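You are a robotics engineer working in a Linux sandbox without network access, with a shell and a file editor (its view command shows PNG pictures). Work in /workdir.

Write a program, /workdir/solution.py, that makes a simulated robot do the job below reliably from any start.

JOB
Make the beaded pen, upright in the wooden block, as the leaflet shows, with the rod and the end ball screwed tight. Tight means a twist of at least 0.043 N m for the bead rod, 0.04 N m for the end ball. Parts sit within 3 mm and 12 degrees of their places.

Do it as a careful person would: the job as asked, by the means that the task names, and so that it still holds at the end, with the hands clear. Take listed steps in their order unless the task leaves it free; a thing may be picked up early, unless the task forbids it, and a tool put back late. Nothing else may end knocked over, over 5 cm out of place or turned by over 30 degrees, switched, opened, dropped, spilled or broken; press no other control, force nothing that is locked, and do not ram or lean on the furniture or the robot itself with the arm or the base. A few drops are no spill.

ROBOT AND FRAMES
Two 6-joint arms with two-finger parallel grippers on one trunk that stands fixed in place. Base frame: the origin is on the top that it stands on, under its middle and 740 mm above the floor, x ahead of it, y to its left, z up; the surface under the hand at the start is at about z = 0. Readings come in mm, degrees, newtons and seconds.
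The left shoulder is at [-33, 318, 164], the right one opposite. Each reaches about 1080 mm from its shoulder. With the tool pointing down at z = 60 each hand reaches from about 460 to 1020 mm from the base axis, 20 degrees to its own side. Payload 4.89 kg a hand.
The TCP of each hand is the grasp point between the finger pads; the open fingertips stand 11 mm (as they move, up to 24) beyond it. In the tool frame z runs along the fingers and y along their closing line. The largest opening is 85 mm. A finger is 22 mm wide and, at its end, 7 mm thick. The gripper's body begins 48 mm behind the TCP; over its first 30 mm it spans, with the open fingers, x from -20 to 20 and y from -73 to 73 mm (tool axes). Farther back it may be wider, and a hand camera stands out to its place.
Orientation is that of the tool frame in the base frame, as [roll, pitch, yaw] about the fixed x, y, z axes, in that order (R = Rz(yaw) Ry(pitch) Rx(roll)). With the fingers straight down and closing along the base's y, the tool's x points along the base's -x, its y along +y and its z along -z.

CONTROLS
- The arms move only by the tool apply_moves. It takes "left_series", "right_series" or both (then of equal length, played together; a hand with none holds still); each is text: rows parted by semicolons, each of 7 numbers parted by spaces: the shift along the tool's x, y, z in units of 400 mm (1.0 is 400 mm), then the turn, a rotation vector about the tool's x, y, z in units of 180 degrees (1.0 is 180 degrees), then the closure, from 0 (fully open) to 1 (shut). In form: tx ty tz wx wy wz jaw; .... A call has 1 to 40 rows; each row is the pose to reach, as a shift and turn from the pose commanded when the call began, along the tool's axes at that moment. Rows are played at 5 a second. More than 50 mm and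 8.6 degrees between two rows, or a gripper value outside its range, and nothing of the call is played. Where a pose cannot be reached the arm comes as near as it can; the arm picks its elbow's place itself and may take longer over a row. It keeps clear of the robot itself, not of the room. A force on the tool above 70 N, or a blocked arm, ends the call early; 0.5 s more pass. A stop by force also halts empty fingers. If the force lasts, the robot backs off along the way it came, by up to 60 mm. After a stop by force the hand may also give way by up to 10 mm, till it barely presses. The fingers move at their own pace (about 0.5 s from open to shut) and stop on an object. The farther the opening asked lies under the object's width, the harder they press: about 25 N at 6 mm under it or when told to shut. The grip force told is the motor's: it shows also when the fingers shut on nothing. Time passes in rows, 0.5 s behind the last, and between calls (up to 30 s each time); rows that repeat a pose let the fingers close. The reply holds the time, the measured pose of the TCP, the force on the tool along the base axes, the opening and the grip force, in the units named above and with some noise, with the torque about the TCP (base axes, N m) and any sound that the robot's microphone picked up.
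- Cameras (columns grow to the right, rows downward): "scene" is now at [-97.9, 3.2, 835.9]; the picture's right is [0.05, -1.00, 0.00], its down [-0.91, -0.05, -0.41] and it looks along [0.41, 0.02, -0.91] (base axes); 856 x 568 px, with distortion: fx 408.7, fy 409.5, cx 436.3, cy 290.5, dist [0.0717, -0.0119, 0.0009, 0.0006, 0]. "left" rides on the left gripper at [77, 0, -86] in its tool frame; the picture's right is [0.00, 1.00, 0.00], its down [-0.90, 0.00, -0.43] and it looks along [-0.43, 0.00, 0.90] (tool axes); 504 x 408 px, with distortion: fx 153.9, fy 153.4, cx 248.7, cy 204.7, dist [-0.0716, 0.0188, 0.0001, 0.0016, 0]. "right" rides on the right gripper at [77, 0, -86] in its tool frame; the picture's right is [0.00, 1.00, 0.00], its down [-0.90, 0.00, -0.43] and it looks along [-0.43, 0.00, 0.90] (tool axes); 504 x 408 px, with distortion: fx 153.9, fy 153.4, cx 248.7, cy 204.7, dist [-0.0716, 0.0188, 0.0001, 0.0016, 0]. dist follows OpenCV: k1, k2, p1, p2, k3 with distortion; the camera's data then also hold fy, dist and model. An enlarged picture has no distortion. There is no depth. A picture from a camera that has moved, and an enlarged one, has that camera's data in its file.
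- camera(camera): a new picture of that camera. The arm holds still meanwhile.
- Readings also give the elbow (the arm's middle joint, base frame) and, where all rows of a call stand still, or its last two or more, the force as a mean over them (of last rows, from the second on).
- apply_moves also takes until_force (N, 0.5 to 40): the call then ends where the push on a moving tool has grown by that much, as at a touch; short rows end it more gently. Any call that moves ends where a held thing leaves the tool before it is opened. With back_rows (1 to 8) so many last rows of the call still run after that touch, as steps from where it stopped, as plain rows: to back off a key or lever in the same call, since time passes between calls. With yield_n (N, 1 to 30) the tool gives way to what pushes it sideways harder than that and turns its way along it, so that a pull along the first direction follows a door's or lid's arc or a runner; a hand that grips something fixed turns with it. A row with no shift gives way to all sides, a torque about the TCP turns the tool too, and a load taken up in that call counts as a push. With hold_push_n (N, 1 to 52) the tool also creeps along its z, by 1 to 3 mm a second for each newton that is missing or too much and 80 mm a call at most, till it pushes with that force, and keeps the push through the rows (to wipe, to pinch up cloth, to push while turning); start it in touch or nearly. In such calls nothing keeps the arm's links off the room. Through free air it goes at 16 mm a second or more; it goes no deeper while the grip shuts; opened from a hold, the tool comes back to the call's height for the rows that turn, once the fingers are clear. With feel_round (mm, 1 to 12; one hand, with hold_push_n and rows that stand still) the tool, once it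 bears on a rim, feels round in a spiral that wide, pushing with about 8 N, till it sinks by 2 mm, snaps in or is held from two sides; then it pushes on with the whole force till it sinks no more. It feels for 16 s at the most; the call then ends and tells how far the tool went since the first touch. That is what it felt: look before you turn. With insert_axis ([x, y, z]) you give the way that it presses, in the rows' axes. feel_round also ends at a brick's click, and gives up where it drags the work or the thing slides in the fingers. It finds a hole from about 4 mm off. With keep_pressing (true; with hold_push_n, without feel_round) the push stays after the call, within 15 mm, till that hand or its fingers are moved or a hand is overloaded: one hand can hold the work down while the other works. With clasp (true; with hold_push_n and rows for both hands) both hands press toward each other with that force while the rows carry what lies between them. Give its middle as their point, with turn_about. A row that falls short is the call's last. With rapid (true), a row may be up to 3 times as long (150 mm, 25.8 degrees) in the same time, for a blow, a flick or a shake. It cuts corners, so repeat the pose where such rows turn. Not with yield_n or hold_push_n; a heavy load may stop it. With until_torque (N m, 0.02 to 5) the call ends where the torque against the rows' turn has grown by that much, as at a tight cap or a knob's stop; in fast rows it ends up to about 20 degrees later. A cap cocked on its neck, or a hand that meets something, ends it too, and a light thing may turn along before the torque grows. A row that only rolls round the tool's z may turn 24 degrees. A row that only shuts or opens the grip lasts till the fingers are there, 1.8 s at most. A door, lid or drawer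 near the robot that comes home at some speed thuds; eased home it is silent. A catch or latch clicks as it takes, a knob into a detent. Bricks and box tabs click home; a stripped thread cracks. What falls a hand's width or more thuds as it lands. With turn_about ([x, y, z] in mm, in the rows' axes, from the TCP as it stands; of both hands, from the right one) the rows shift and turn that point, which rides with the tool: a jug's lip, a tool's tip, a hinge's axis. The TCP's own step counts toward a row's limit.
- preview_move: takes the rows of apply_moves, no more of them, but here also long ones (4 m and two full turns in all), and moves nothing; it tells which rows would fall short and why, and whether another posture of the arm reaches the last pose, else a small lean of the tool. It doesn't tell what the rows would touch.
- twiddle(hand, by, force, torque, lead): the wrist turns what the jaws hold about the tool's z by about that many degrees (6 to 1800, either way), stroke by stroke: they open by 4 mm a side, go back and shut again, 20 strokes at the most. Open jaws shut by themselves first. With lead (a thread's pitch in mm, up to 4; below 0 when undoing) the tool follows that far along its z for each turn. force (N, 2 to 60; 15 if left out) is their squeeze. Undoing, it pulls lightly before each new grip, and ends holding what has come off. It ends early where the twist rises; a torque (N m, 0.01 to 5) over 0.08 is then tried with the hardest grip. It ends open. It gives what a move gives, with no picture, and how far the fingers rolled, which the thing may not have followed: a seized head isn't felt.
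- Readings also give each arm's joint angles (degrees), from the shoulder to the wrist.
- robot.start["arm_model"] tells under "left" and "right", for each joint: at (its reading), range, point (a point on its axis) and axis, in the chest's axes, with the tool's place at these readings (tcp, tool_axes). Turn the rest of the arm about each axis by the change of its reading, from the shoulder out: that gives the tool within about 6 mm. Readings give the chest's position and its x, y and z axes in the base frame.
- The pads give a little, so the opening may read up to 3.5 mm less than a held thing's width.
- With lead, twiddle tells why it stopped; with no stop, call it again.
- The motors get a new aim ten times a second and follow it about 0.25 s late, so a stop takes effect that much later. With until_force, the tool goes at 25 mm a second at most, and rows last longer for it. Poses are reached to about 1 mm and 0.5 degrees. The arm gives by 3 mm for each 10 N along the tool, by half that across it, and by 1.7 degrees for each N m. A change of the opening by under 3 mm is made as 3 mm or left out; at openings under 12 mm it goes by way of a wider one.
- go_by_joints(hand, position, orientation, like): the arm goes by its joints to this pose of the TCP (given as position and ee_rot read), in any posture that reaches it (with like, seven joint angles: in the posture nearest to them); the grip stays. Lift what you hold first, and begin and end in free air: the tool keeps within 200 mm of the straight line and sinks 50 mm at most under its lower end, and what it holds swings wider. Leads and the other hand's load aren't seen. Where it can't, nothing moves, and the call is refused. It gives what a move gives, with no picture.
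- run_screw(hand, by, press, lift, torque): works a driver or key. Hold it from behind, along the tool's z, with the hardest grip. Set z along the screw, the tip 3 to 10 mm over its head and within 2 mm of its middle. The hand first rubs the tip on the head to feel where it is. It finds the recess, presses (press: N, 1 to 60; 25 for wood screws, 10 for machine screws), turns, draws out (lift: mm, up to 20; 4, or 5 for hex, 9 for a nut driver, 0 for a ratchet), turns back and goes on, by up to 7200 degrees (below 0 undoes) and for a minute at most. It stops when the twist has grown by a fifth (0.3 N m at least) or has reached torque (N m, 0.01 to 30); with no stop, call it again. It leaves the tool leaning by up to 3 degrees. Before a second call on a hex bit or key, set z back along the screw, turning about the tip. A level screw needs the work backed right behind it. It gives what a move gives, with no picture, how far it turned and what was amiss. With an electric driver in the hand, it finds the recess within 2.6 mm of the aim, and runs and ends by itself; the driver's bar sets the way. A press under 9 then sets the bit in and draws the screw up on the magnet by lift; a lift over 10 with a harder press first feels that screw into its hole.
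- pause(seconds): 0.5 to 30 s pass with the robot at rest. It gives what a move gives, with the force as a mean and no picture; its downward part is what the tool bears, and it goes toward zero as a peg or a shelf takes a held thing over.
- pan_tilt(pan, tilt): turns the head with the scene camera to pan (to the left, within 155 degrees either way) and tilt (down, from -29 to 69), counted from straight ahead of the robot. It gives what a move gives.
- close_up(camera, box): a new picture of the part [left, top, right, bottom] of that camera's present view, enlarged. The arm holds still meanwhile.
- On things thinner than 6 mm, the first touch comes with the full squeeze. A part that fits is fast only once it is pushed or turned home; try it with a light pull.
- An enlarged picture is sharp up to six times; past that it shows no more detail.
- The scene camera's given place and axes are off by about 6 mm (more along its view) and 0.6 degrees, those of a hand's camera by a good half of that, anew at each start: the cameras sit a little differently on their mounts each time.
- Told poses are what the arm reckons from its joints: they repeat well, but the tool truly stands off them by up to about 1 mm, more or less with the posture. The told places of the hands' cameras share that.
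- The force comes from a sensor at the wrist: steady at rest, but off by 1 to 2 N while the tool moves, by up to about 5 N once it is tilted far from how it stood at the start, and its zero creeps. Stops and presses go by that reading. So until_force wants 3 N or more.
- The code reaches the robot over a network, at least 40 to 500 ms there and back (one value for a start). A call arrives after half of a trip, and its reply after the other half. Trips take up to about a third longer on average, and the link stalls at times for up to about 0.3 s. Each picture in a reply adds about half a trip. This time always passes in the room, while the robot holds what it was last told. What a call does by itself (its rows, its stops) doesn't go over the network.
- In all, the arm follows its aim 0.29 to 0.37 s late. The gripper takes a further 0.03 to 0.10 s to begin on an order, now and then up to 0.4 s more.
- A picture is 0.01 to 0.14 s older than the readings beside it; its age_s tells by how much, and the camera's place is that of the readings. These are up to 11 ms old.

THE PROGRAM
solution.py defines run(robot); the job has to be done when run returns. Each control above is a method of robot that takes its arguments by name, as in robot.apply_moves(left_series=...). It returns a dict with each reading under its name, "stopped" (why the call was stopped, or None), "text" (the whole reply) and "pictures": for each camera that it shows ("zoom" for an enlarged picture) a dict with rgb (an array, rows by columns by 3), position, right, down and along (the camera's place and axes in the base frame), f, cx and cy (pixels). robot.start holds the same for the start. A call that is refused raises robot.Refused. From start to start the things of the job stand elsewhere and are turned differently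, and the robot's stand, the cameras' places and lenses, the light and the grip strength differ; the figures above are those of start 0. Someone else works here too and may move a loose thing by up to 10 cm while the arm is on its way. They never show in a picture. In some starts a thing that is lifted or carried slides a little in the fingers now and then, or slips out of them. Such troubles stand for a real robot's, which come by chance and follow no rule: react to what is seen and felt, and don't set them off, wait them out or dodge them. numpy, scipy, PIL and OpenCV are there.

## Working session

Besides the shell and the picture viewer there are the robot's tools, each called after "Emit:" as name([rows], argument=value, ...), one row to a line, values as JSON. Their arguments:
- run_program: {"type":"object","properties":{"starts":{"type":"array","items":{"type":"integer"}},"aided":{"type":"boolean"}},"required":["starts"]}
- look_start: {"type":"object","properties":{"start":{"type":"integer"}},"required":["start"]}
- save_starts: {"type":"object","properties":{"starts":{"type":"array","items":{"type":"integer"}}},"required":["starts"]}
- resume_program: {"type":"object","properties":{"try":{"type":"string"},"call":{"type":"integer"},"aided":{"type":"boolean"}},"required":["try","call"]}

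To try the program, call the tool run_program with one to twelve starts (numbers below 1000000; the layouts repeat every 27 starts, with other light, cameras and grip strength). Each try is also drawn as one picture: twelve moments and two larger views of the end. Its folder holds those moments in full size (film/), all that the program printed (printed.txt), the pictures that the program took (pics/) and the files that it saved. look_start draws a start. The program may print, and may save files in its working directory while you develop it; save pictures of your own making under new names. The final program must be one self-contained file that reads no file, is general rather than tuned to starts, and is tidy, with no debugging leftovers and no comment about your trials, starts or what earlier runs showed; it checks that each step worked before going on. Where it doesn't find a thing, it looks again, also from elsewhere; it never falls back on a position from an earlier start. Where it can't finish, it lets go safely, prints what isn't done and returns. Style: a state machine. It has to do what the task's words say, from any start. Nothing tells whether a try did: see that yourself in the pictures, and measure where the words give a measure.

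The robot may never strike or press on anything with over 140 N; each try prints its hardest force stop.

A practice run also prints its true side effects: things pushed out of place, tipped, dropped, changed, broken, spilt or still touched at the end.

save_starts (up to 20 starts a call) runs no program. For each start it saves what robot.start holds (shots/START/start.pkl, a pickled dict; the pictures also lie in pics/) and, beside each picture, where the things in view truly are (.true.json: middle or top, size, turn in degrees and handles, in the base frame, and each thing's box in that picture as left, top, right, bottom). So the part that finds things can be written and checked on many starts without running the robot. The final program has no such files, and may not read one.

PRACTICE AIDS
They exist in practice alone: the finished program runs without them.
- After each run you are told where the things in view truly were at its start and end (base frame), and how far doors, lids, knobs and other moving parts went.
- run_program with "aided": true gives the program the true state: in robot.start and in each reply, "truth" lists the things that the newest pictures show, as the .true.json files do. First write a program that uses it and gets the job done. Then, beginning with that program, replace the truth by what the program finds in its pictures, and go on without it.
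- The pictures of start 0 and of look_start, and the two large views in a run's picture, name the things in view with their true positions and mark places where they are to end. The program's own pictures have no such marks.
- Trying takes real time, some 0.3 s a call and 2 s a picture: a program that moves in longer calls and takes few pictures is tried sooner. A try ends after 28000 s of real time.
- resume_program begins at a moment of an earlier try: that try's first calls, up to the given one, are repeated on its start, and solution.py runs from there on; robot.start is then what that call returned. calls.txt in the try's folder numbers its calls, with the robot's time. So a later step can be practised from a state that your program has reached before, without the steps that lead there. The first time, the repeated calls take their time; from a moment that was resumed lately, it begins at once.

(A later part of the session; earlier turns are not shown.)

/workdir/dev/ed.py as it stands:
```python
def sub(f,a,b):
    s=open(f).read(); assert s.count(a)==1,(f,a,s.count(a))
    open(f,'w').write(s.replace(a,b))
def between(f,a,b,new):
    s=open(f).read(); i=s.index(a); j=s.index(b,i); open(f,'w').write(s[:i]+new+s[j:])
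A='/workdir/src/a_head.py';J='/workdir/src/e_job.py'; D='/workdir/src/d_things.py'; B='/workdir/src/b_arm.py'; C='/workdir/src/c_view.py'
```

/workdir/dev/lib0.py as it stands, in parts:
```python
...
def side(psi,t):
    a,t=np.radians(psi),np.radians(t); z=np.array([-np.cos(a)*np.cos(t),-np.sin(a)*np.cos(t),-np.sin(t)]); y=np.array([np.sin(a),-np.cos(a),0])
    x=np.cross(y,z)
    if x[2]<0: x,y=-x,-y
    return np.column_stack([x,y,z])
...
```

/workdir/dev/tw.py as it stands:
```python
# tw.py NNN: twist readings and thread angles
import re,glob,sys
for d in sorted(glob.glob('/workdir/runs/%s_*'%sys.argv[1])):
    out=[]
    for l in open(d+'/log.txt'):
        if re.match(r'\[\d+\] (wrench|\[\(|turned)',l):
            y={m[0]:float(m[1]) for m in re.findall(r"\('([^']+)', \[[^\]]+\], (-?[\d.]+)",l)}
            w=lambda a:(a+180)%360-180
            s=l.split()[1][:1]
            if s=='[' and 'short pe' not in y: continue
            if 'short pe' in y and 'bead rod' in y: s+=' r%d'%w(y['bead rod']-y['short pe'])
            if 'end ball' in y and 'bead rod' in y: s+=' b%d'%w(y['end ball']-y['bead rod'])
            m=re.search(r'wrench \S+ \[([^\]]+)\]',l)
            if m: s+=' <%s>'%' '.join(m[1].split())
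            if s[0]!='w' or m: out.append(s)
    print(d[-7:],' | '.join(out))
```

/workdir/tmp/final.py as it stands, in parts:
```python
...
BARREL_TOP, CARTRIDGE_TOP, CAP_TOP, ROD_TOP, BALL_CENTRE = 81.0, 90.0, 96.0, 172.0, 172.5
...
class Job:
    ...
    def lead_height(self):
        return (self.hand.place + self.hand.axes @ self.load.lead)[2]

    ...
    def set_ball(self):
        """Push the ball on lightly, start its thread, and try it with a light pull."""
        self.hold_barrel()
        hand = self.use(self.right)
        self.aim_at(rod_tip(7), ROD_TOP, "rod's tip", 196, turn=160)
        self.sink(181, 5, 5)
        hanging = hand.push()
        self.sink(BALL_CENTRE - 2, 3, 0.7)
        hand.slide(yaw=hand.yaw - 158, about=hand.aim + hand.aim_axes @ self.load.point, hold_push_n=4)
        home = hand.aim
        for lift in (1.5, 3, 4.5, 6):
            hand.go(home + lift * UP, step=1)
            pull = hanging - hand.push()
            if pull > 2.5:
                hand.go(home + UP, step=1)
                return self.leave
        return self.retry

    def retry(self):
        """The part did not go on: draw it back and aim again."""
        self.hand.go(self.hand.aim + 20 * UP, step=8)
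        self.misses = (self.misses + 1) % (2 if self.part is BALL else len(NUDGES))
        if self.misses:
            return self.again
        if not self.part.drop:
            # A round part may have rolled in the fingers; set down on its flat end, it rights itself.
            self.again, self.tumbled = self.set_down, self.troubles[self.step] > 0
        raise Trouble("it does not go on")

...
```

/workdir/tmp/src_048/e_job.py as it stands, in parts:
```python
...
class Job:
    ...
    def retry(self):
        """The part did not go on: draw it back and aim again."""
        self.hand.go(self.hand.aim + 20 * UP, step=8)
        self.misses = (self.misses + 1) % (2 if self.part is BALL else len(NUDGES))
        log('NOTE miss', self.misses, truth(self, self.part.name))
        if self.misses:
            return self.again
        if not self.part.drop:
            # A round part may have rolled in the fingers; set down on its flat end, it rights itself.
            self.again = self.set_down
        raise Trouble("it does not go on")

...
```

Emit:
run_program(starts=[20,82,24,47,48,49,50,51,52,53], aided=true)

```text
start 20: the program ran to its end; ended at 1422 s after 659 calls; force stops 0; side effects: none; picture: runs/053_start20/film.png
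truly, at the start (base frame, mm): wooden pen block middle [185.0, 50.0, 23.0], turned -107.0 degrees; short pen barrel middle [260.0, 299.0, 54.0], turned -75.0 degrees; brass ink cartridge middle [279.0, 232.0, 57.0], turned -75.0 degrees; pink bead middle [214.0, -112.0, 31.0], turned -86.0 degrees; gold spacer middle [276.0, -212.0, 28.0], turned -86.0 degrees; white bead middle [163.0, -168.0, 32.0], turned -86.0 degrees; big teal bead middle [218.0, -164.0, 34.0], turned -86.0 degrees; yellow bead middle [269.0, -108.0, 32.0], turned -86.0 degrees; gold spacer middle [159.0, -116.0, 28.0], turned -86.0 degrees; pink bead middle [221.0, -216.0, 31.0], turned -86.0 degrees; bead rod middle [178.0, 277.0, 66.0], turned -75.0 degrees; end ball middle [196.0, 209.0, 32.0], turned -75.0 degrees; beaded pen leaflet middle [493.0, 85.0, 133.0], turned -87.0 degrees; black bead middle [273.0, -160.0, 31.0], turned -86.0 degrees; mica tub middle [565.0, -570.0, 35.0], turned -74.0 degrees; bead board middle [218.0, -164.0, 16.0], turned -86.0 degrees
truly, at the end (base frame, mm): wooden pen block middle [185.0, 50.0, 23.0], turned -107.0 degrees; short pen barrel middle [185.0, 50.0, 46.0], turned -123.0 degrees; pink bead middle [186.0, 50.0, 100.0], turned -120.0 degrees; gold spacer middle [186.0, 49.0, 153.0], turned -118.0 degrees; white bead middle [186.0, 50.0, 116.0], turned -129.0 degrees; big teal bead middle [186.0, 49.0, 130.0], turned -114.0 degrees; yellow bead middle [186.0, 49.0, 144.0], turned -124.0 degrees; gold spacer middle [185.0, 49.0, 108.0], turned -116.0 degrees; pink bead middle [186.0, 49.0, 160.0], turned -113.0 degrees; bead rod middle [185.0, 50.0, 124.0], turned -118.0 degrees; end ball middle [185.0, 49.0, 173.0], turned 163.0 degrees
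barrel: in place
cartridge: in place
bead rod: in place
pink bead: in place
gold spacer: in place
white bead: it has slipped from its place in the fingers
white bead: in place
teal bead: in place
yellow bead: in place
gold spacer: in place
pink bead: in place
end ball: in place
The pen is finished.

start 82: the program ran to its end; ended at 1056 s after 560 calls; force stops 0; side effects: none; picture: runs/053_start82/film.png
truly, at the start (base frame, mm): wooden pen block middle [194.0, 31.0, 23.0], turned -80.0 degrees; short pen barrel middle [266.0, 239.0, 54.0], turned -100.0 degrees; brass ink cartridge middle [255.0, 170.0, 57.0], turned -100.0 degrees; pink bead middle [269.0, -123.0, 31.0], turned -69.0 degrees; gold spacer middle [357.0, -201.0, 28.0], turned -69.0 degrees; white bead middle [236.0, -192.0, 32.0], turned -69.0 degrees; big teal bead middle [287.0, -172.0, 34.0], turned -69.0 degrees; yellow bead middle [320.0, -104.0, 32.0], turned -69.0 degrees; gold spacer middle [217.0, -143.0, 28.0], turned -69.0 degrees; pink bead middle [305.0, -221.0, 31.0], turned -69.0 degrees; bead rod middle [183.0, 254.0, 66.0], turned -100.0 degrees; end ball middle [170.0, 185.0, 32.0], turned -100.0 degrees; beaded pen leaflet middle [518.0, -34.0, 133.0], turned -89.0 degrees; mica tub middle [565.0, -620.0, 35.0], turned -75.0 degrees; black bead middle [338.0, -153.0, 31.0], turned -69.0 degrees; bead board middle [287.0, -172.0, 16.0], turned -69.0 degrees
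truly, at the end (base frame, mm): wooden pen block middle [190.0, 30.0, 23.0], turned -80.0 degrees; short pen barrel middle [189.0, 30.0, 46.0], turned -147.0 degrees; pink bead middle [189.0, 30.0, 160.0], turned -107.0 degrees; gold spacer middle [189.0, 30.0, 153.0], turned -158.0 degrees; white bead middle [190.0, 30.0, 116.0], turned -96.0 degrees; big teal bead middle [189.0, 30.0, 130.0], turned -107.0 degrees; yellow bead middle [189.0, 30.0, 144.0], turned -113.0 degrees; gold spacer middle [189.0, 30.0, 108.0], turned -95.0 degrees; pink bead middle [189.0, 30.0, 100.0], turned -93.0 degrees; bead rod middle [189.0, 30.0, 124.0], turned -170.0 degrees; end ball middle [190.0, 30.0, 173.0], turned -76.0 degrees
barrel: in place
cartridge: in place
bead rod: in place
pink bead: in place
gold spacer: in place
white bead: in place
teal bead: in place
yellow bead: in place
gold spacer: in place
pink bead: in place
end ball: in place
The pen is finished.

start 24: the program ran to its end; ended at 1440 s after 664 calls; force stops 0; side effects: none; picture: runs/053_start24/film.png
truly, at the start (base frame, mm): wooden pen block middle [214.0, -65.0, 23.0], turned -108.0 degrees; short pen barrel middle [349.0, 191.0, 54.0], turned -83.0 degrees; brass ink cartridge middle [359.0, 122.0, 57.0], turned -83.0 degrees; pink bead middle [243.0, -217.0, 31.0], turned -63.0 degrees; gold spacer middle [340.0, -285.0, 28.0], turned -63.0 degrees; white bead middle [218.0, -289.0, 32.0], turned -63.0 degrees; big teal bead middle [267.0, -264.0, 34.0], turned -63.0 degrees; yellow bead middle [292.0, -192.0, 32.0], turned -63.0 degrees; gold spacer middle [194.0, -242.0, 28.0], turned -63.0 degrees; pink bead middle [291.0, -310.0, 31.0], turned -63.0 degrees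; bead rod middle [265.0, 180.0, 66.0], turned -83.0 degrees; end ball middle [274.0, 111.0, 32.0], turned -83.0 degrees; beaded pen leaflet middle [543.0, -122.0, 133.0], turned -88.0 degrees; purple t-shirt middle [101.0, -740.0, 28.0], its own corners (two of the hem, then the upper outer ends) [[83.0, -803.0, 2.0], [170.0, -774.0, 2.0], [197.0, -744.0, 1.0], [19.0, -784.0, 1.0]], the middle of its top edge [122.0, -640.0, 2.0], 20% lying open; black bead middle [316.0, -239.0, 31.0], turned -63.0 degrees; pen parts board middle [314.0, 151.0, 24.0], turned -83.0 degrees
truly, at the end (base frame, mm): wooden pen block middle [214.0, -66.0, 23.0], turned -108.0 degrees; short pen barrel middle [214.0, -66.0, 46.0], turned -149.0 degrees; pink bead middle [215.0, -66.0, 100.0], turned -104.0 degrees; gold spacer middle [215.0, -67.0, 153.0], turned -97.0 degrees; white bead middle [215.0, -66.0, 116.0], turned -100.0 degrees; big teal bead middle [215.0, -66.0, 130.0], turned -97.0 degrees; yellow bead middle [215.0, -66.0, 144.0], turned -101.0 degrees; gold spacer middle [215.0, -66.0, 108.0], turned -100.0 degrees; pink bead middle [215.0, -66.0, 160.0], turned -99.0 degrees; bead rod middle [215.0, -66.0, 124.0], turned -142.0 degrees; end ball middle [215.0, -66.0, 173.0], turned -76.0 degrees
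barrel: in place
cartridge: in place
bead rod: in place
pink bead: in place
gold spacer: in place
white bead: in place
teal bead: in place
yellow bead: in place
gold spacer: in place
pink bead: in place
end ball: it does not go on
end ball: in place
The pen is finished.

start 47: the program ran to its end; ended at 1482 s after 665 calls; force stops 0; side effects: none; picture: runs/053_start47/film.png
truly, at the start (base frame, mm): wooden pen block middle [185.0, 50.0, 23.0], turned -107.0 degrees; short pen barrel middle [260.0, 299.0, 54.0], turned -75.0 degrees; brass ink cartridge middle [279.0, 232.0, 57.0], turned -75.0 degrees; pink bead middle [214.0, -112.0, 31.0], turned -86.0 degrees; gold spacer middle [276.0, -212.0, 28.0], turned -86.0 degrees; white bead middle [163.0, -168.0, 32.0], turned -86.0 degrees; big teal bead middle [218.0, -164.0, 34.0], turned -86.0 degrees; yellow bead middle [269.0, -108.0, 32.0], turned -86.0 degrees; gold spacer middle [159.0, -116.0, 28.0], turned -86.0 degrees; pink bead middle [221.0, -216.0, 31.0], turned -86.0 degrees; bead rod middle [178.0, 277.0, 66.0], turned -75.0 degrees; end ball middle [196.0, 209.0, 32.0], turned -75.0 degrees; beaded pen leaflet middle [493.0, 85.0, 133.0], turned -87.0 degrees; mica tub middle [565.0, -570.0, 35.0], turned -74.0 degrees; black bead middle [273.0, -160.0, 31.0], turned -86.0 degrees; red bead middle [167.0, -220.0, 32.0], turned -86.0 degrees
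truly, at the end (base frame, mm): wooden pen block middle [184.0, 50.0, 23.0], turned -107.0 degrees; short pen barrel middle [184.0, 50.0, 46.0], turned -121.0 degrees; pink bead middle [183.0, 50.0, 100.0], turned -120.0 degrees; gold spacer middle [183.0, 50.0, 153.0], turned -114.0 degrees; white bead middle [183.0, 50.0, 116.0], turned -111.0 degrees; big teal bead middle [183.0, 50.0, 130.0], turned -115.0 degrees; yellow bead middle [183.0, 50.0, 144.0], turned -122.0 degrees; gold spacer middle [183.0, 50.0, 108.0], turned -111.0 degrees; pink bead middle [183.0, 50.0, 160.0], turned -114.0 degrees; bead rod middle [184.0, 50.0, 124.0], turned -116.0 degrees; end ball middle [184.0, 50.0, 173.0], turned -72.0 degrees
barrel: in place
cartridge: in place
bead rod: in place
pink bead: in place
gold spacer: in place
white bead: in place
teal bead: in place
yellow bead: in place
gold spacer: in place
pink bead: in place
end ball: it does not go on
end ball: in place
The pen is finished.

start 48: the program ran to its end; ended at 1229 s after 665 calls; force stops 0; side effects: none; picture: runs/053_start48/film.png
truly, at the start (base frame, mm): wooden pen block middle [258.0, 27.0, 23.0], turned -92.0 degrees; short pen barrel middle [307.0, 240.0, 54.0], turned -79.0 degrees; brass ink cartridge middle [321.0, 172.0, 57.0], turned -79.0 degrees; pink bead middle [282.0, -144.0, 31.0], turned -88.0 degrees; gold spacer middle [340.0, -246.0, 28.0], turned -88.0 degrees; white bead middle [229.0, -197.0, 32.0], turned -88.0 degrees; big teal bead middle [284.0, -196.0, 34.0], turned -88.0 degrees; yellow bead middle [337.0, -142.0, 32.0], turned -88.0 degrees; gold spacer middle [227.0, -145.0, 28.0], turned -88.0 degrees; pink bead middle [285.0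, -248.0, 31.0], turned -88.0 degrees; bead rod middle [224.0, 223.0, 66.0], turned -79.0 degrees; end ball middle [238.0, 155.0, 32.0], turned -79.0 degrees; beaded pen leaflet middle [548.0, -25.0, 133.0], turned -86.0 degrees; mica tub middle [615.0, -620.0, 35.0], turned -74.0 degrees; black bead middle [339.0, -194.0, 31.0], turned -88.0 degrees; bead board middle [284.0, -196.0, 16.0], turned -88.0 degrees
truly, at the end (base frame, mm): wooden pen block middle [258.0, 26.0, 23.0], turned -92.0 degrees; short pen barrel middle [258.0, 26.0, 46.0], turned -125.0 degrees; pink bead middle [258.0, 26.0, 100.0], turned -130.0 degrees; gold spacer middle [258.0, 26.0, 153.0], turned -120.0 degrees; white bead middle [258.0, 26.0, 116.0], turned -110.0 degrees; big teal bead middle [258.0, 26.0, 130.0], turned -115.0 degrees; yellow bead middle [258.0, 26.0, 144.0], turned -112.0 degrees; gold spacer middle [258.0, 26.0, 108.0], turned -115.0 degrees; pink bead middle [258.0, 26.0, 160.0], turned -109.0 degrees; bead rod middle [258.0, 26.0, 124.0], turned -125.0 degrees; end ball middle [258.0, 26.0, 173.0], turned -78.0 degrees
barrel: in place
cartridge: in place
bead rod: in place
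pink bead: in place
gold spacer: in place
white bead: in place
teal bead: in place
yellow bead: in place
gold spacer: in place
pink bead: in place
end ball: it does not go on
end ball: in place
The pen is finished.

start 49: the program ran to its end; ended at 1018 s after 559 calls; force stops 0; side effects: none; picture: runs/053_start49/film.png
truly, at the start (base frame, mm): wooden pen block middle [239.0, 31.0, 23.0], turned -89.0 degrees; short pen barrel middle [328.0, 231.0, 54.0], turned -101.0 degrees; brass ink cartridge middle [315.0, 163.0, 57.0], turned -101.0 degrees; pink bead middle [340.0, -81.0, 31.0], turned -88.0 degrees; gold spacer middle [398.0, -183.0, 28.0], turned -88.0 degrees; white bead middle [286.0, -135.0, 32.0], turned -88.0 degrees; big teal bead middle [341.0, -133.0, 34.0], turned -88.0 degrees; yellow bead middle [395.0, -79.0, 32.0], turned -88.0 degrees; gold spacer middle [285.0, -83.0, 28.0], turned -88.0 degrees; pink bead middle [343.0, -185.0, 31.0], turned -88.0 degrees; bead rod middle [244.0, 247.0, 66.0], turned -101.0 degrees; end ball middle [231.0, 178.0, 32.0], turned -101.0 degrees; beaded pen leaflet middle [554.0, -13.0, 133.0], turned -92.0 degrees; black bead middle [396.0, -131.0, 31.0], turned -88.0 degrees; red bead middle [288.0, -187.0, 32.0], turned -88.0 degrees; bead board middle [341.0, -133.0, 16.0], turned -88.0 degrees
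truly, at the end (base frame, mm): wooden pen block middle [240.0, 31.0, 23.0], turned -89.0 degrees; short pen barrel middle [240.0, 31.0, 46.0], turned -151.0 degrees; pink bead middle [240.0, 31.0, 100.0], turned -132.0 degrees; gold spacer middle [240.0, 31.0, 153.0], turned -169.0 degrees; white bead middle [240.0, 30.0, 116.0], turned -122.0 degrees; big teal bead middle [240.0, 31.0, 130.0], turned -122.0 degrees; yellow bead middle [240.0, 31.0, 144.0], turned -169.0 degrees; gold spacer middle [240.0, 31.0, 108.0], turned -135.0 degrees; pink bead middle [240.0, 31.0, 160.0], turned -124.0 degrees; bead rod middle [240.0, 31.0, 124.0], turned -163.0 degrees; end ball middle [240.0, 31.0, 173.0], turned -70.0 degrees
barrel: in place
cartridge: in place
bead rod: in place
pink bead: in place
gold spacer: in place
white bead: in place
teal bead: in place
yellow bead: in place
gold spacer: in place
pink bead: in place
end ball: in place
The pen is finished.

start 50: the program ran to its end; ended at 1049 s after 564 calls; force stops 0; side effects: none; picture: runs/053_start50/film.png
truly, at the start (base frame, mm): wooden pen block middle [306.0, -44.0, 23.0], turned -113.0 degrees; short pen barrel middle [373.0, 191.0, 54.0], turned -93.0 degrees; brass ink cartridge middle [370.0, 122.0, 57.0], turned -93.0 degrees; pink bead middle [370.0, -214.0, 31.0], turned -111.0 degrees; gold spacer middle [384.0, -331.0, 28.0], turned -111.0 degrees; white bead middle [300.0, -243.0, 32.0], turned -111.0 degrees; big teal bead middle [351.0, -263.0, 34.0], turned -111.0 degrees; yellow bead middle [421.0, -234.0, 32.0], turned -111.0 degrees; gold spacer middle [318.0, -195.0, 28.0], turned -111.0 degrees; pink bead middle [333.0, -311.0, 31.0], turned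 -111.0 degrees; bead rod middle [288.0, 196.0, 66.0], turned -93.0 degrees; end ball middle [285.0, 126.0, 32.0], turned -93.0 degrees; beaded pen leaflet middle [592.0, -12.0, 133.0], turned -85.0 degrees; red bead middle [281.0, -292.0, 32.0], turned -111.0 degrees; black bead middle [402.0, -282.0, 31.0], turned -111.0 degrees; pen parts board middle [331.0, 159.0, 24.0], turned -93.0 degrees
truly, at the end (base frame, mm): wooden pen block middle [306.0, -44.0, 23.0], turned -113.0 degrees; short pen barrel middle [306.0, -44.0, 46.0], turned -144.0 degrees; pink bead middle [306.0, -44.0, 100.0], turned -139.0 degrees; gold spacer middle [306.0, -44.0, 153.0], turned -141.0 degrees; white bead middle [306.0, -44.0, 116.0], turned -142.0 degrees; big teal bead middle [306.0, -44.0, 130.0], turned -148.0 degrees; yellow bead middle [306.0, -44.0, 144.0], turned -152.0 degrees; gold spacer middle [306.0, -44.0, 108.0], turned -142.0 degrees; pink bead middle [306.0, -44.0, 160.0], turned -143.0 degrees; bead rod middle [306.0, -44.0, 124.0], turned -144.0 degrees; end ball middle [306.0, -44.0, 173.0], turned 132.0 degrees
barrel: in place
cartridge: in place
bead rod: in place
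pink bead: in place
gold spacer: in place
white bead: in place
teal bead: in place
yellow bead: in place
gold spacer: in place
pink bead: in place
end ball: in place
The pen is finished.

start 51: the program ran to its end; ended at 1115 s after 567 calls; force stops 0; side effects: none; picture: runs/053_start51/film.png
truly, at the start (base frame, mm): wooden pen block middle [214.0, -65.0, 23.0], turned -108.0 degrees; short pen barrel middle [349.0, 191.0, 54.0], turned -83.0 degrees; brass ink cartridge middle [359.0, 122.0, 57.0], turned -83.0 degrees; pink bead middle [243.0, -217.0, 31.0], turned -63.0 degrees; gold spacer middle [340.0, -285.0, 28.0], turned -63.0 degrees; white bead middle [218.0, -289.0, 32.0], turned -63.0 degrees; big teal bead middle [267.0, -264.0, 34.0], turned -63.0 degrees; yellow bead middle [292.0, -192.0, 32.0], turned -63.0 degrees; gold spacer middle [194.0, -242.0, 28.0], turned -63.0 degrees; pink bead middle [291.0, -310.0, 31.0], turned -63.0 degrees; bead rod middle [265.0, 180.0, 66.0], turned -83.0 degrees; end ball middle [274.0, 111.0, 32.0], turned -83.0 degrees; beaded pen leaflet middle [543.0, -122.0, 133.0], turned -88.0 degrees; purple t-shirt middle [101.0, -740.0, 28.0], its own corners (two of the hem, then the upper outer ends) [[83.0, -803.0, 2.0], [170.0, -774.0, 2.0], [197.0, -744.0, 1.0], [19.0, -784.0, 1.0]], the middle of its top edge [122.0, -640.0, 2.0], 20% lying open; black bead middle [316.0, -239.0, 31.0], turned -63.0 degrees; pen parts board middle [314.0, 151.0, 24.0], turned -83.0 degrees
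truly, at the end (base frame, mm): wooden pen block middle [212.0, -66.0, 23.0], turned -107.0 degrees; short pen barrel middle [212.0, -66.0, 46.0], turned -130.0 degrees; pink bead middle [212.0, -65.0, 100.0], turned -96.0 degrees; gold spacer middle [211.0, -66.0, 153.0], turned -93.0 degrees; white bead middle [211.0, -66.0, 116.0], turned -95.0 degrees; big teal bead middle [211.0, -66.0, 130.0], turned -97.0 degrees; yellow bead middle [211.0, -66.0, 144.0], turned -79.0 degrees; gold spacer middle [212.0, -65.0, 108.0], turned -96.0 degrees; pink bead middle [211.0, -66.0, 160.0], turned -93.0 degrees; bead rod middle [212.0, -66.0, 124.0], turned -130.0 degrees; end ball middle [212.0, -66.0, 173.0], turned -51.0 degrees
barrel: in place
cartridge: in place
bead rod: in place
pink bead: in place
gold spacer: in place
white bead: in place
teal bead: in place
yellow bead: in place
gold spacer: in place
pink bead: in place
end ball: in place
The pen is finished.

start 52: the program ran to its end; ended at 1042 s after 567 calls; force stops 0; side effects: none; picture: runs/053_start52/film.png
truly, at the start (base frame, mm): wooden pen block middle [288.0, 47.0, 23.0], turned -94.0 degrees; short pen barrel middle [413.0, 286.0, 54.0], turned -92.0 degrees; brass ink cartridge middle [412.0, 217.0, 57.0], turned -92.0 degrees; pink bead middle [310.0, -77.0, 31.0], turned -76.0 degrees; gold spacer middle [389.0, -165.0, 28.0], turned -76.0 degrees; white bead middle [269.0, -141.0, 32.0], turned -76.0 degrees; big teal bead middle [323.0, -128.0, 34.0], turned -76.0 degrees; yellow bead middle [364.0, -64.0, 32.0], turned -76.0 degrees; gold spacer middle [257.0, -91.0, 28.0], turned -76.0 degrees; pink bead middle [335.0, -178.0, 31.0], turned -76.0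 degrees; bead rod middle [328.0, 289.0, 66.0], turned -92.0 degrees; end ball middle [327.0, 219.0, 32.0], turned -92.0 degrees; beaded pen leaflet middle [603.0, 154.0, 133.0], turned -90.0 degrees; black bead middle [376.0, -114.0, 31.0], turned -76.0 degrees; pen parts board middle [373.0, 252.0, 24.0], turned -92.0 degrees; mica tub middle [665.0, -570.0, 35.0], turned -74.0 degrees
truly, at the end (base frame, mm): wooden pen block middle [287.0, 46.0, 23.0], turned -94.0 degrees; short pen barrel middle [287.0, 46.0, 46.0], turned -140.0 degrees; pink bead middle [287.0, 45.0, 100.0], turned -114.0 degrees; gold spacer middle [287.0, 46.0, 153.0], turned -112.0 degrees; white bead middle [287.0, 46.0, 116.0], turned -102.0 degrees; big teal bead middle [287.0, 46.0, 130.0], turned -108.0 degrees; yellow bead middle [287.0, 46.0, 144.0], turned -131.0 degrees; gold spacer middle [286.0, 46.0, 108.0], turned -105.0 degrees; pink bead middle [287.0, 46.0, 160.0], turned -110.0 degrees; bead rod middle [287.0, 46.0, 124.0], turned -129.0 degrees; end ball middle [287.0, 46.0, 173.0], turned -59.0 degrees
barrel: in place
cartridge: in place
bead rod: in place
pink bead: in place
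gold spacer: in place
white bead: in place
teal bead: in place
yellow bead: in place
gold spacer: in place
pink bead: in place
end ball: in place
The pen is finished.

start 53: the program ran to its end; ended at 1198 s after 584 calls; force stops 0; side effects: none; picture: runs/053_start53/film.png
truly, at the start (base frame, mm): wooden pen block middle [168.0, -84.0, 23.0], turned -71.0 degrees; short pen barrel middle [262.0, 140.0, 54.0], turned -103.0 degrees; brass ink cartridge middle [247.0, 72.0, 57.0], turned -103.0 degrees; pink bead middle [239.0, -231.0, 31.0], turned -85.0 degrees; gold spacer middle [302.0, -330.0, 28.0], turned -85.0 degrees; white bead middle [189.0, -287.0, 32.0], turned -85.0 degrees; big teal bead middle [243.0, -282.0, 34.0], turned -85.0 degrees; yellow bead middle [294.0, -226.0, 32.0], turned -85.0 degrees; gold spacer middle [184.0, -235.0, 28.0], turned -85.0 degrees; pink bead middle [248.0, -334.0, 31.0], turned -85.0 degrees; bead rod middle [179.0, 159.0, 66.0], turned -103.0 degrees; end ball middle [163.0, 91.0, 32.0], turned -103.0 degrees; beaded pen leaflet middle [495.0, -101.0, 133.0], turned -93.0 degrees; mica tub middle [565.0, -720.0, 35.0], turned -74.0 degrees; pen parts board middle [215.0, 115.0, 24.0], turned -103.0 degrees; black bead middle [298.0, -278.0, 31.0], turned -85.0 degrees
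truly, at the end (base frame, mm): wooden pen block middle [167.0, -84.0, 23.0], turned -71.0 degrees; short pen barrel middle [167.0, -84.0, 46.0], turned -152.0 degrees; pink bead middle [167.0, -84.0, 100.0], turned -126.0 degrees; gold spacer middle [168.0, -84.0, 153.0], turned -177.0 degrees; white bead middle [167.0, -85.0, 116.0], turned -117.0 degrees; big teal bead middle [167.0, -85.0, 130.0], turned -123.0 degrees; yellow bead middle [167.0, -84.0, 144.0], turned -144.0 degrees; gold spacer middle [168.0, -84.0, 108.0], turned -117.0 degrees; pink bead middle [167.0, -85.0, 160.0], turned -107.0 degrees; bead rod middle [167.0, -84.0, 124.0], turned -170.0 degrees; end ball middle [167.0, -84.0, 173.0], turned -78.0 degrees
barrel: in place
cartridge: in place
bead rod: in place
pink bead: in place
gold spacer: in place
white bead: in place
teal bead: in place
yellow bead: in place
gold spacer: in place
pink bead: in place
end ball: in place
The pen is finished.
```

```bash
cd /workdir && cp tmp/final_1.py solution.py; for s in 24 47 48 53; do echo "## $s"; grep "SLID end\|NOTE\|TROUBLE\|turned\|set down\|gauge .*end ball" runs/053_start$s/log.txt | sed "s/  */ /g;s/\.0\([],]\)/\1/g;s/('bead rod', [^)]*), //" | cut -c1-150; done; python3 dev/tw.py 053
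```

```text
## 24
[467] SLID end ball [ 0.78 -0.55 18.8 1. ] [ 1.11 0.06 18.31 13. ] at [215.2 -63.8 214.3]
[469] gauge [ 0.19 -0.34 18.89] [ 0.19 -0.34 18.89] 0.05 [('end ball', [215, -65, 196], -52, 13)]
[473] SLID end ball [ 1.11 0.06 18.31 13. ] [ 1.01 -0.27 18.2 7. ] at [213.8 -65. 193.2]
[474] turned 108.0 173.9 [-0.6 -0.5 3.3] [('end ball', [215, -65, 175], 150, 6)]
[483] NOTE miss 1 [('end ball', [215, -66, 201], 151, 6)]
[491] gauge [ 0.19 -0.31 18.62] [ 0.19 -0.31 18.62] 0.05 [('end ball', [215, -65, 197], -51, 7)]
[496] turned 108.3 174.5 [-0.7 -0.2 3.3] [('end ball', [215, -65, 175], 151, 6)]
[505] NOTE miss 0 [('end ball', [214, -66, 200], 151, 7)]
[505] TROUBLE it does not go on
[527] set down [0.44 0.31 0.2 ] 0 [('end ball', [300, 152, 25], -153, 10)]
[574] gauge [-0.05 -0.29 20.4 ] [-0.05 -0.29 20.4 ] -0.1 [('end ball', [215, -64, 196], -76, 0)]
[579] turned 78.1 173.1 [-0.7 -1.4 5.4] [('end ball', [215, -65, 174], 126, 0)]
## 47
[448] SLID end ball [-0.42 0.55 18. 1. ] [ 0.34 0.11 17.5 9. ] at [300.4 -0. 299.5]
[470] gauge [ 0.34 -0.26 17.47] [ 0.34 -0.26 17.47] -0.075 [('end ball', [186, 50, 196], -41, 10)]
[475] turned 120.7 174.4 [-0.8 1.8 3.1] [('end ball', [184, 49, 175], 161, 6)]
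[484] NOTE miss 1 [('end ball', [184, 48, 200], 161, 6)]
[492] gauge [ 0.34 -0.24 17.63] [ 0.34 -0.24 17.63] -0.075 [('end ball', [185, 50, 196], -40, 6)]
[497] SLID end ball [ 0.34 0.11 17.5 9. ] [-0.54 -0.31 14.4 6. ] at [184. 49.6 189.4]
[497] turned 120.7 171.8 [-0.1 1.3 3. ] [('end ball', [184, 49, 175], 164, 6)]
[506] NOTE miss 0 [('end ball', [184, 49, 201], 164, 6)]
[506] TROUBLE it does not go on
[528] set down [-0.16 0.09 -0.1 ] 0 [('end ball', [220, 253, 27], -141, 7)]
[575] gauge [-0.02 -0.19 20.27] [-0.02 -0.19 20.27] 0.3 [('end ball', [185, 49, 196], -72, 1)]
[580] turned 90.8 173.1 [0. 0.2 3.4] [('end ball', [184, 50, 174], 130, 0)]
## 48
[470] gauge [-0.41 -0.42 18.75] [-0.41 -0.42 18.75] 0.025 [('end ball', [259, 27, 196], -48, 5)]
[475] turned 112.1 173.3 [-0.8 -0.2 3.8] [('end ball', [258, 27, 175], 154, 6)]
[484] NOTE miss 1 [('end ball', [258, 28, 200], 154, 6)]
[492] gauge [-0.41 -0.36 18.5 ] [-0.41 -0.36 18.5 ] 0.025 [('end ball', [258, 26, 198], -48, 6)]
[497] turned 112.1 173.7 [-1.2 0.2 3.8] [('end ball', [258, 27, 175], 154, 5)]
[506] NOTE miss 0 [('end ball', [258, 27, 200], 154, 6)]
[506] TROUBLE it does not go on
[528] set down [-0.05 0.17 0.3 ] 0 [('end ball', [267, 193, 25], -148, 6)]
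[575] gauge [ 0.38 -0.32 20.77] [ 0.38 -0.32 20.77] 0.1 [('end ball', [258, 26, 196], -78, 1)]
[580] turned 81.9 173.0 [-0.2 -1.1 5.4] [('end ball', [258, 26, 174], 124, 0)]
## 53
[101] NOTE miss 1 [('brass in', [169, -84, 134], -148, 0)]
[411] NOTE miss 1 [('gold spa', [167, -84, 190], -176, 1), ('gold spa', [168, -84, 108], -117, 0)]
[475] SLID end ball [-0.63 -0.37 18.2 1. ] [ 1.31 0.01 19. 0. ] at [ 90.8 -140. 690. ]
[493] gauge [-0.02 0.05 19.89] [-0.02 0.05 19.89] -0.025 [('end ball', [168, -84, 196], -78, 1)]
[498] turned 111.8 173.0 [-0.8 -0.2 2.2] [('end ball', [168, -84, 174], 124, 0)]
start20 [ r26 | w r5 b43 <0.06 0.11 0.17 0.12 0.05> | t b-81 | t b-80 | w r5 b-79 <0.08 0.06 0.09>
start24 [ r31 | w r7 b55 <0.07 0.07 0.05 0.1 0.09> | t b-68 | t b-67 | t b-92 | w r7 b66 <0.09 0.08 0.06>
start47 [ r31 | w r5 b41 <0.08 0.06 0.08 0.05 0.01> | t b-83 | t b-80 | t b-114 | w r5 b44 <0.06 0.05 0.07>
start48 [ r22 | w r0 <-0.04 0.01 -0.04 0.07 0.1> | t b-80 | t b-81 | t b-111 | w r0 b47 <0.06 0.1 0.12>
start49 [ r6 | w r-12 b64 <0.05 0.06 0.11 0.03 0.15> | t b-64 | w r-12 b93 <0.08 0.19 0.16>
start50 [ r25 | w r1 <0.05 0.08 0.07 0.04 0.09> | t b-84 | w r0 b-83 <0.12 0.09 0.04>
start51 [ r21 | w r0 b47 <0.03 0.05 0.1 0.12 0.09> | t b-79 | w r0 b79 <0.05 0.14 0.12>
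start52 [ r34 | w r11 <0.07 0.04 0.05 0.07 0.05> | t b-88 | w r11 b70 <0.07 0.08 0.1>
start53 [ r1 | w r-18 b67 <0.07 0.05 0.16 0.12 0.16> | t b-66 | w r-18 b92 <0.13 0.14 0.13>
start82 [ r-1 | w r-23 b68 <0. 0.05 0.06 0.02 0.13> | t b-66 | w r-23 b94 <0.08 0.13 0.13>
```

```bash
cd /workdir && cat runs/04[3-9]_*/log.txt runs/05[013]_*/log.txt | grep "\] turned" | sed 's/  */ /g' | awk '{t=$NF; gsub(/[^0-9]/,"",t); print t, $4}' | sort -n | awk '$1>2' | tr '\n' ';'; cat > tmp/e1.py <<'E'
exec(open('/workdir/dev/ed.py').read())
sub(J,'''            self.again, self.tumbled = self.set_down, self.troubles[self.step] > 0
''','''            self.again = self.set_down
''')
sub(J,'''        home = hand.aim
        for lift in''','''        # A ball that keeps riding high, with the rod not even in the mouth of its hole, lies on its side.
        self.tumbled = self.lead_height() > BALL_CENTRE + 3.5 and self.troubles[self.step] > 1
        home = hand.aim
        for lift in''')
E
python3 tmp/e1.py; python3 dev/final.py; cp solution.py tmp/final_2.py; diff tmp/final_1.py solution.py
```

```text
5 173.7;6 171.8;6 173.3;6 173.9;6 173.9;6 174.4;6 174.4;6 174.5;6 174.8;6 175.7;7 173.5;7 173.5;7 173.6;7 174.4;7 174.5;7 174.5;7 174.9;7 175.1;8 173.1;8 175.5;23 174.3;24 173.7;24 174.8;25 174.6;25 174.9;25 175.0;26 173.9;26 173.9;26 174.4;28 174.9;48 176.2;56 177.4;57 176.8;59 176.2;63 175.6;63 175.7;63 175.8;64 175.8;68 177.1;69 176.9;78 176.5;78 176.9;88 175.3;89 174.6;89 177.1;89 177.3;100 176.2;101 176.3;1474 lines
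1311a1312,1313
>         # A ball that keeps riding high, with the rod not even in the mouth of its hole, lies on its side.
>         self.tumbled = self.lead_height() > BALL_CENTRE + 3.5 and self.troubles[self.step] > 1
1329c1331
<             self.again, self.tumbled = self.set_down, self.troubles[self.step] > 0
---
>             self.again = self.set_down
```

```bash
cd /workdir; grep -n "tumbled" src/*.py; grep -n "BALL_CENTRE" src/*.py; cat dev/ed.py
```

```text
src/d_things.py:175:def ball_axis(views, centre, tumbled):
src/d_things.py:178:    Reflections can mimic both, so a faint match counts only if the ball is known to have `tumbled`.
src/d_things.py:188:    log('   ball axis', np.degrees(np.arccos(axes[scores.argmax()][2])), scores.max(), tumbled)
src/d_things.py:191:    return axes[scores[axes[:, 2] > -0.3].argmax()] if tumbled else UP
src/e_job.py:35:        self.stray, self.hole_line, self.roll, self.set_downs, self.tumbled = None, UP, 0.0, 0, False
src/e_job.py:415:        self.step, self.set_downs, self.tumbled = self.step + 1, 0, False
src/e_job.py:496:                    self.hole_line = (UP if part is GOLD else ball_axis(views, point, self.tumbled) if part is BALL
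src/e_job.py:553:            self.tumbled = self.roll - lean > 35
src/e_job.py:613:        self.tumbled = self.lead_height() > BALL_CENTRE + 3.5 and self.troubles[self.step] > 1
src/d_things.py:155:BARREL_TOP, CARTRIDGE_TOP, CAP_TOP, ROD_TOP, BALL_CENTRE = 81.0, 90.0, 96.0, 172.0, 172.5
src/e_job.py:609:        self.sink(BALL_CENTRE - 2, 3, 0.7)
src/e_job.py:613:        self.tumbled = self.lead_height() > BALL_CENTRE + 3.5 and self.troubles[self.step] > 1
src/e_job.py:646:                    ROD: (ROD.shape, ROD_TOP + THREAD_LENGTH), BALL: (ball, BALL_CENTRE + 1.5)
src/e_job.py:706:        centre = self.look_down(ball, BALL_CENTRE + 1, "ball", rise=2)
src/e_job.py:708:        self.lower(at_height(centre, BALL_CENTRE + 1.5 + BALL.reach), first)
src/e_job.py:724:        centre = self.look_down(ball, BALL_CENTRE, "ball", rise=2)
src/e_job.py:728:            self.lower(at_height(centre, BALL_CENTRE + BALL.reach))
def sub(f,a,b):
    s=open(f).read(); assert s.count(a)==1,(f,a,s.count(a))
    open(f,'w').write(s.replace(a,b))
def between(f,a,b,new):
    s=open(f).read(); i=s.index(a); j=s.index(b,i); open(f,'w').write(s[:i]+new+s[j:])
A='/workdir/src/a_head.py';J='/workdir/src/e_job.py'; D='/workdir/src/d_things.py'; B='/workdir/src/b_arm.py'; C='/workdir/src/c_view.py'
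```

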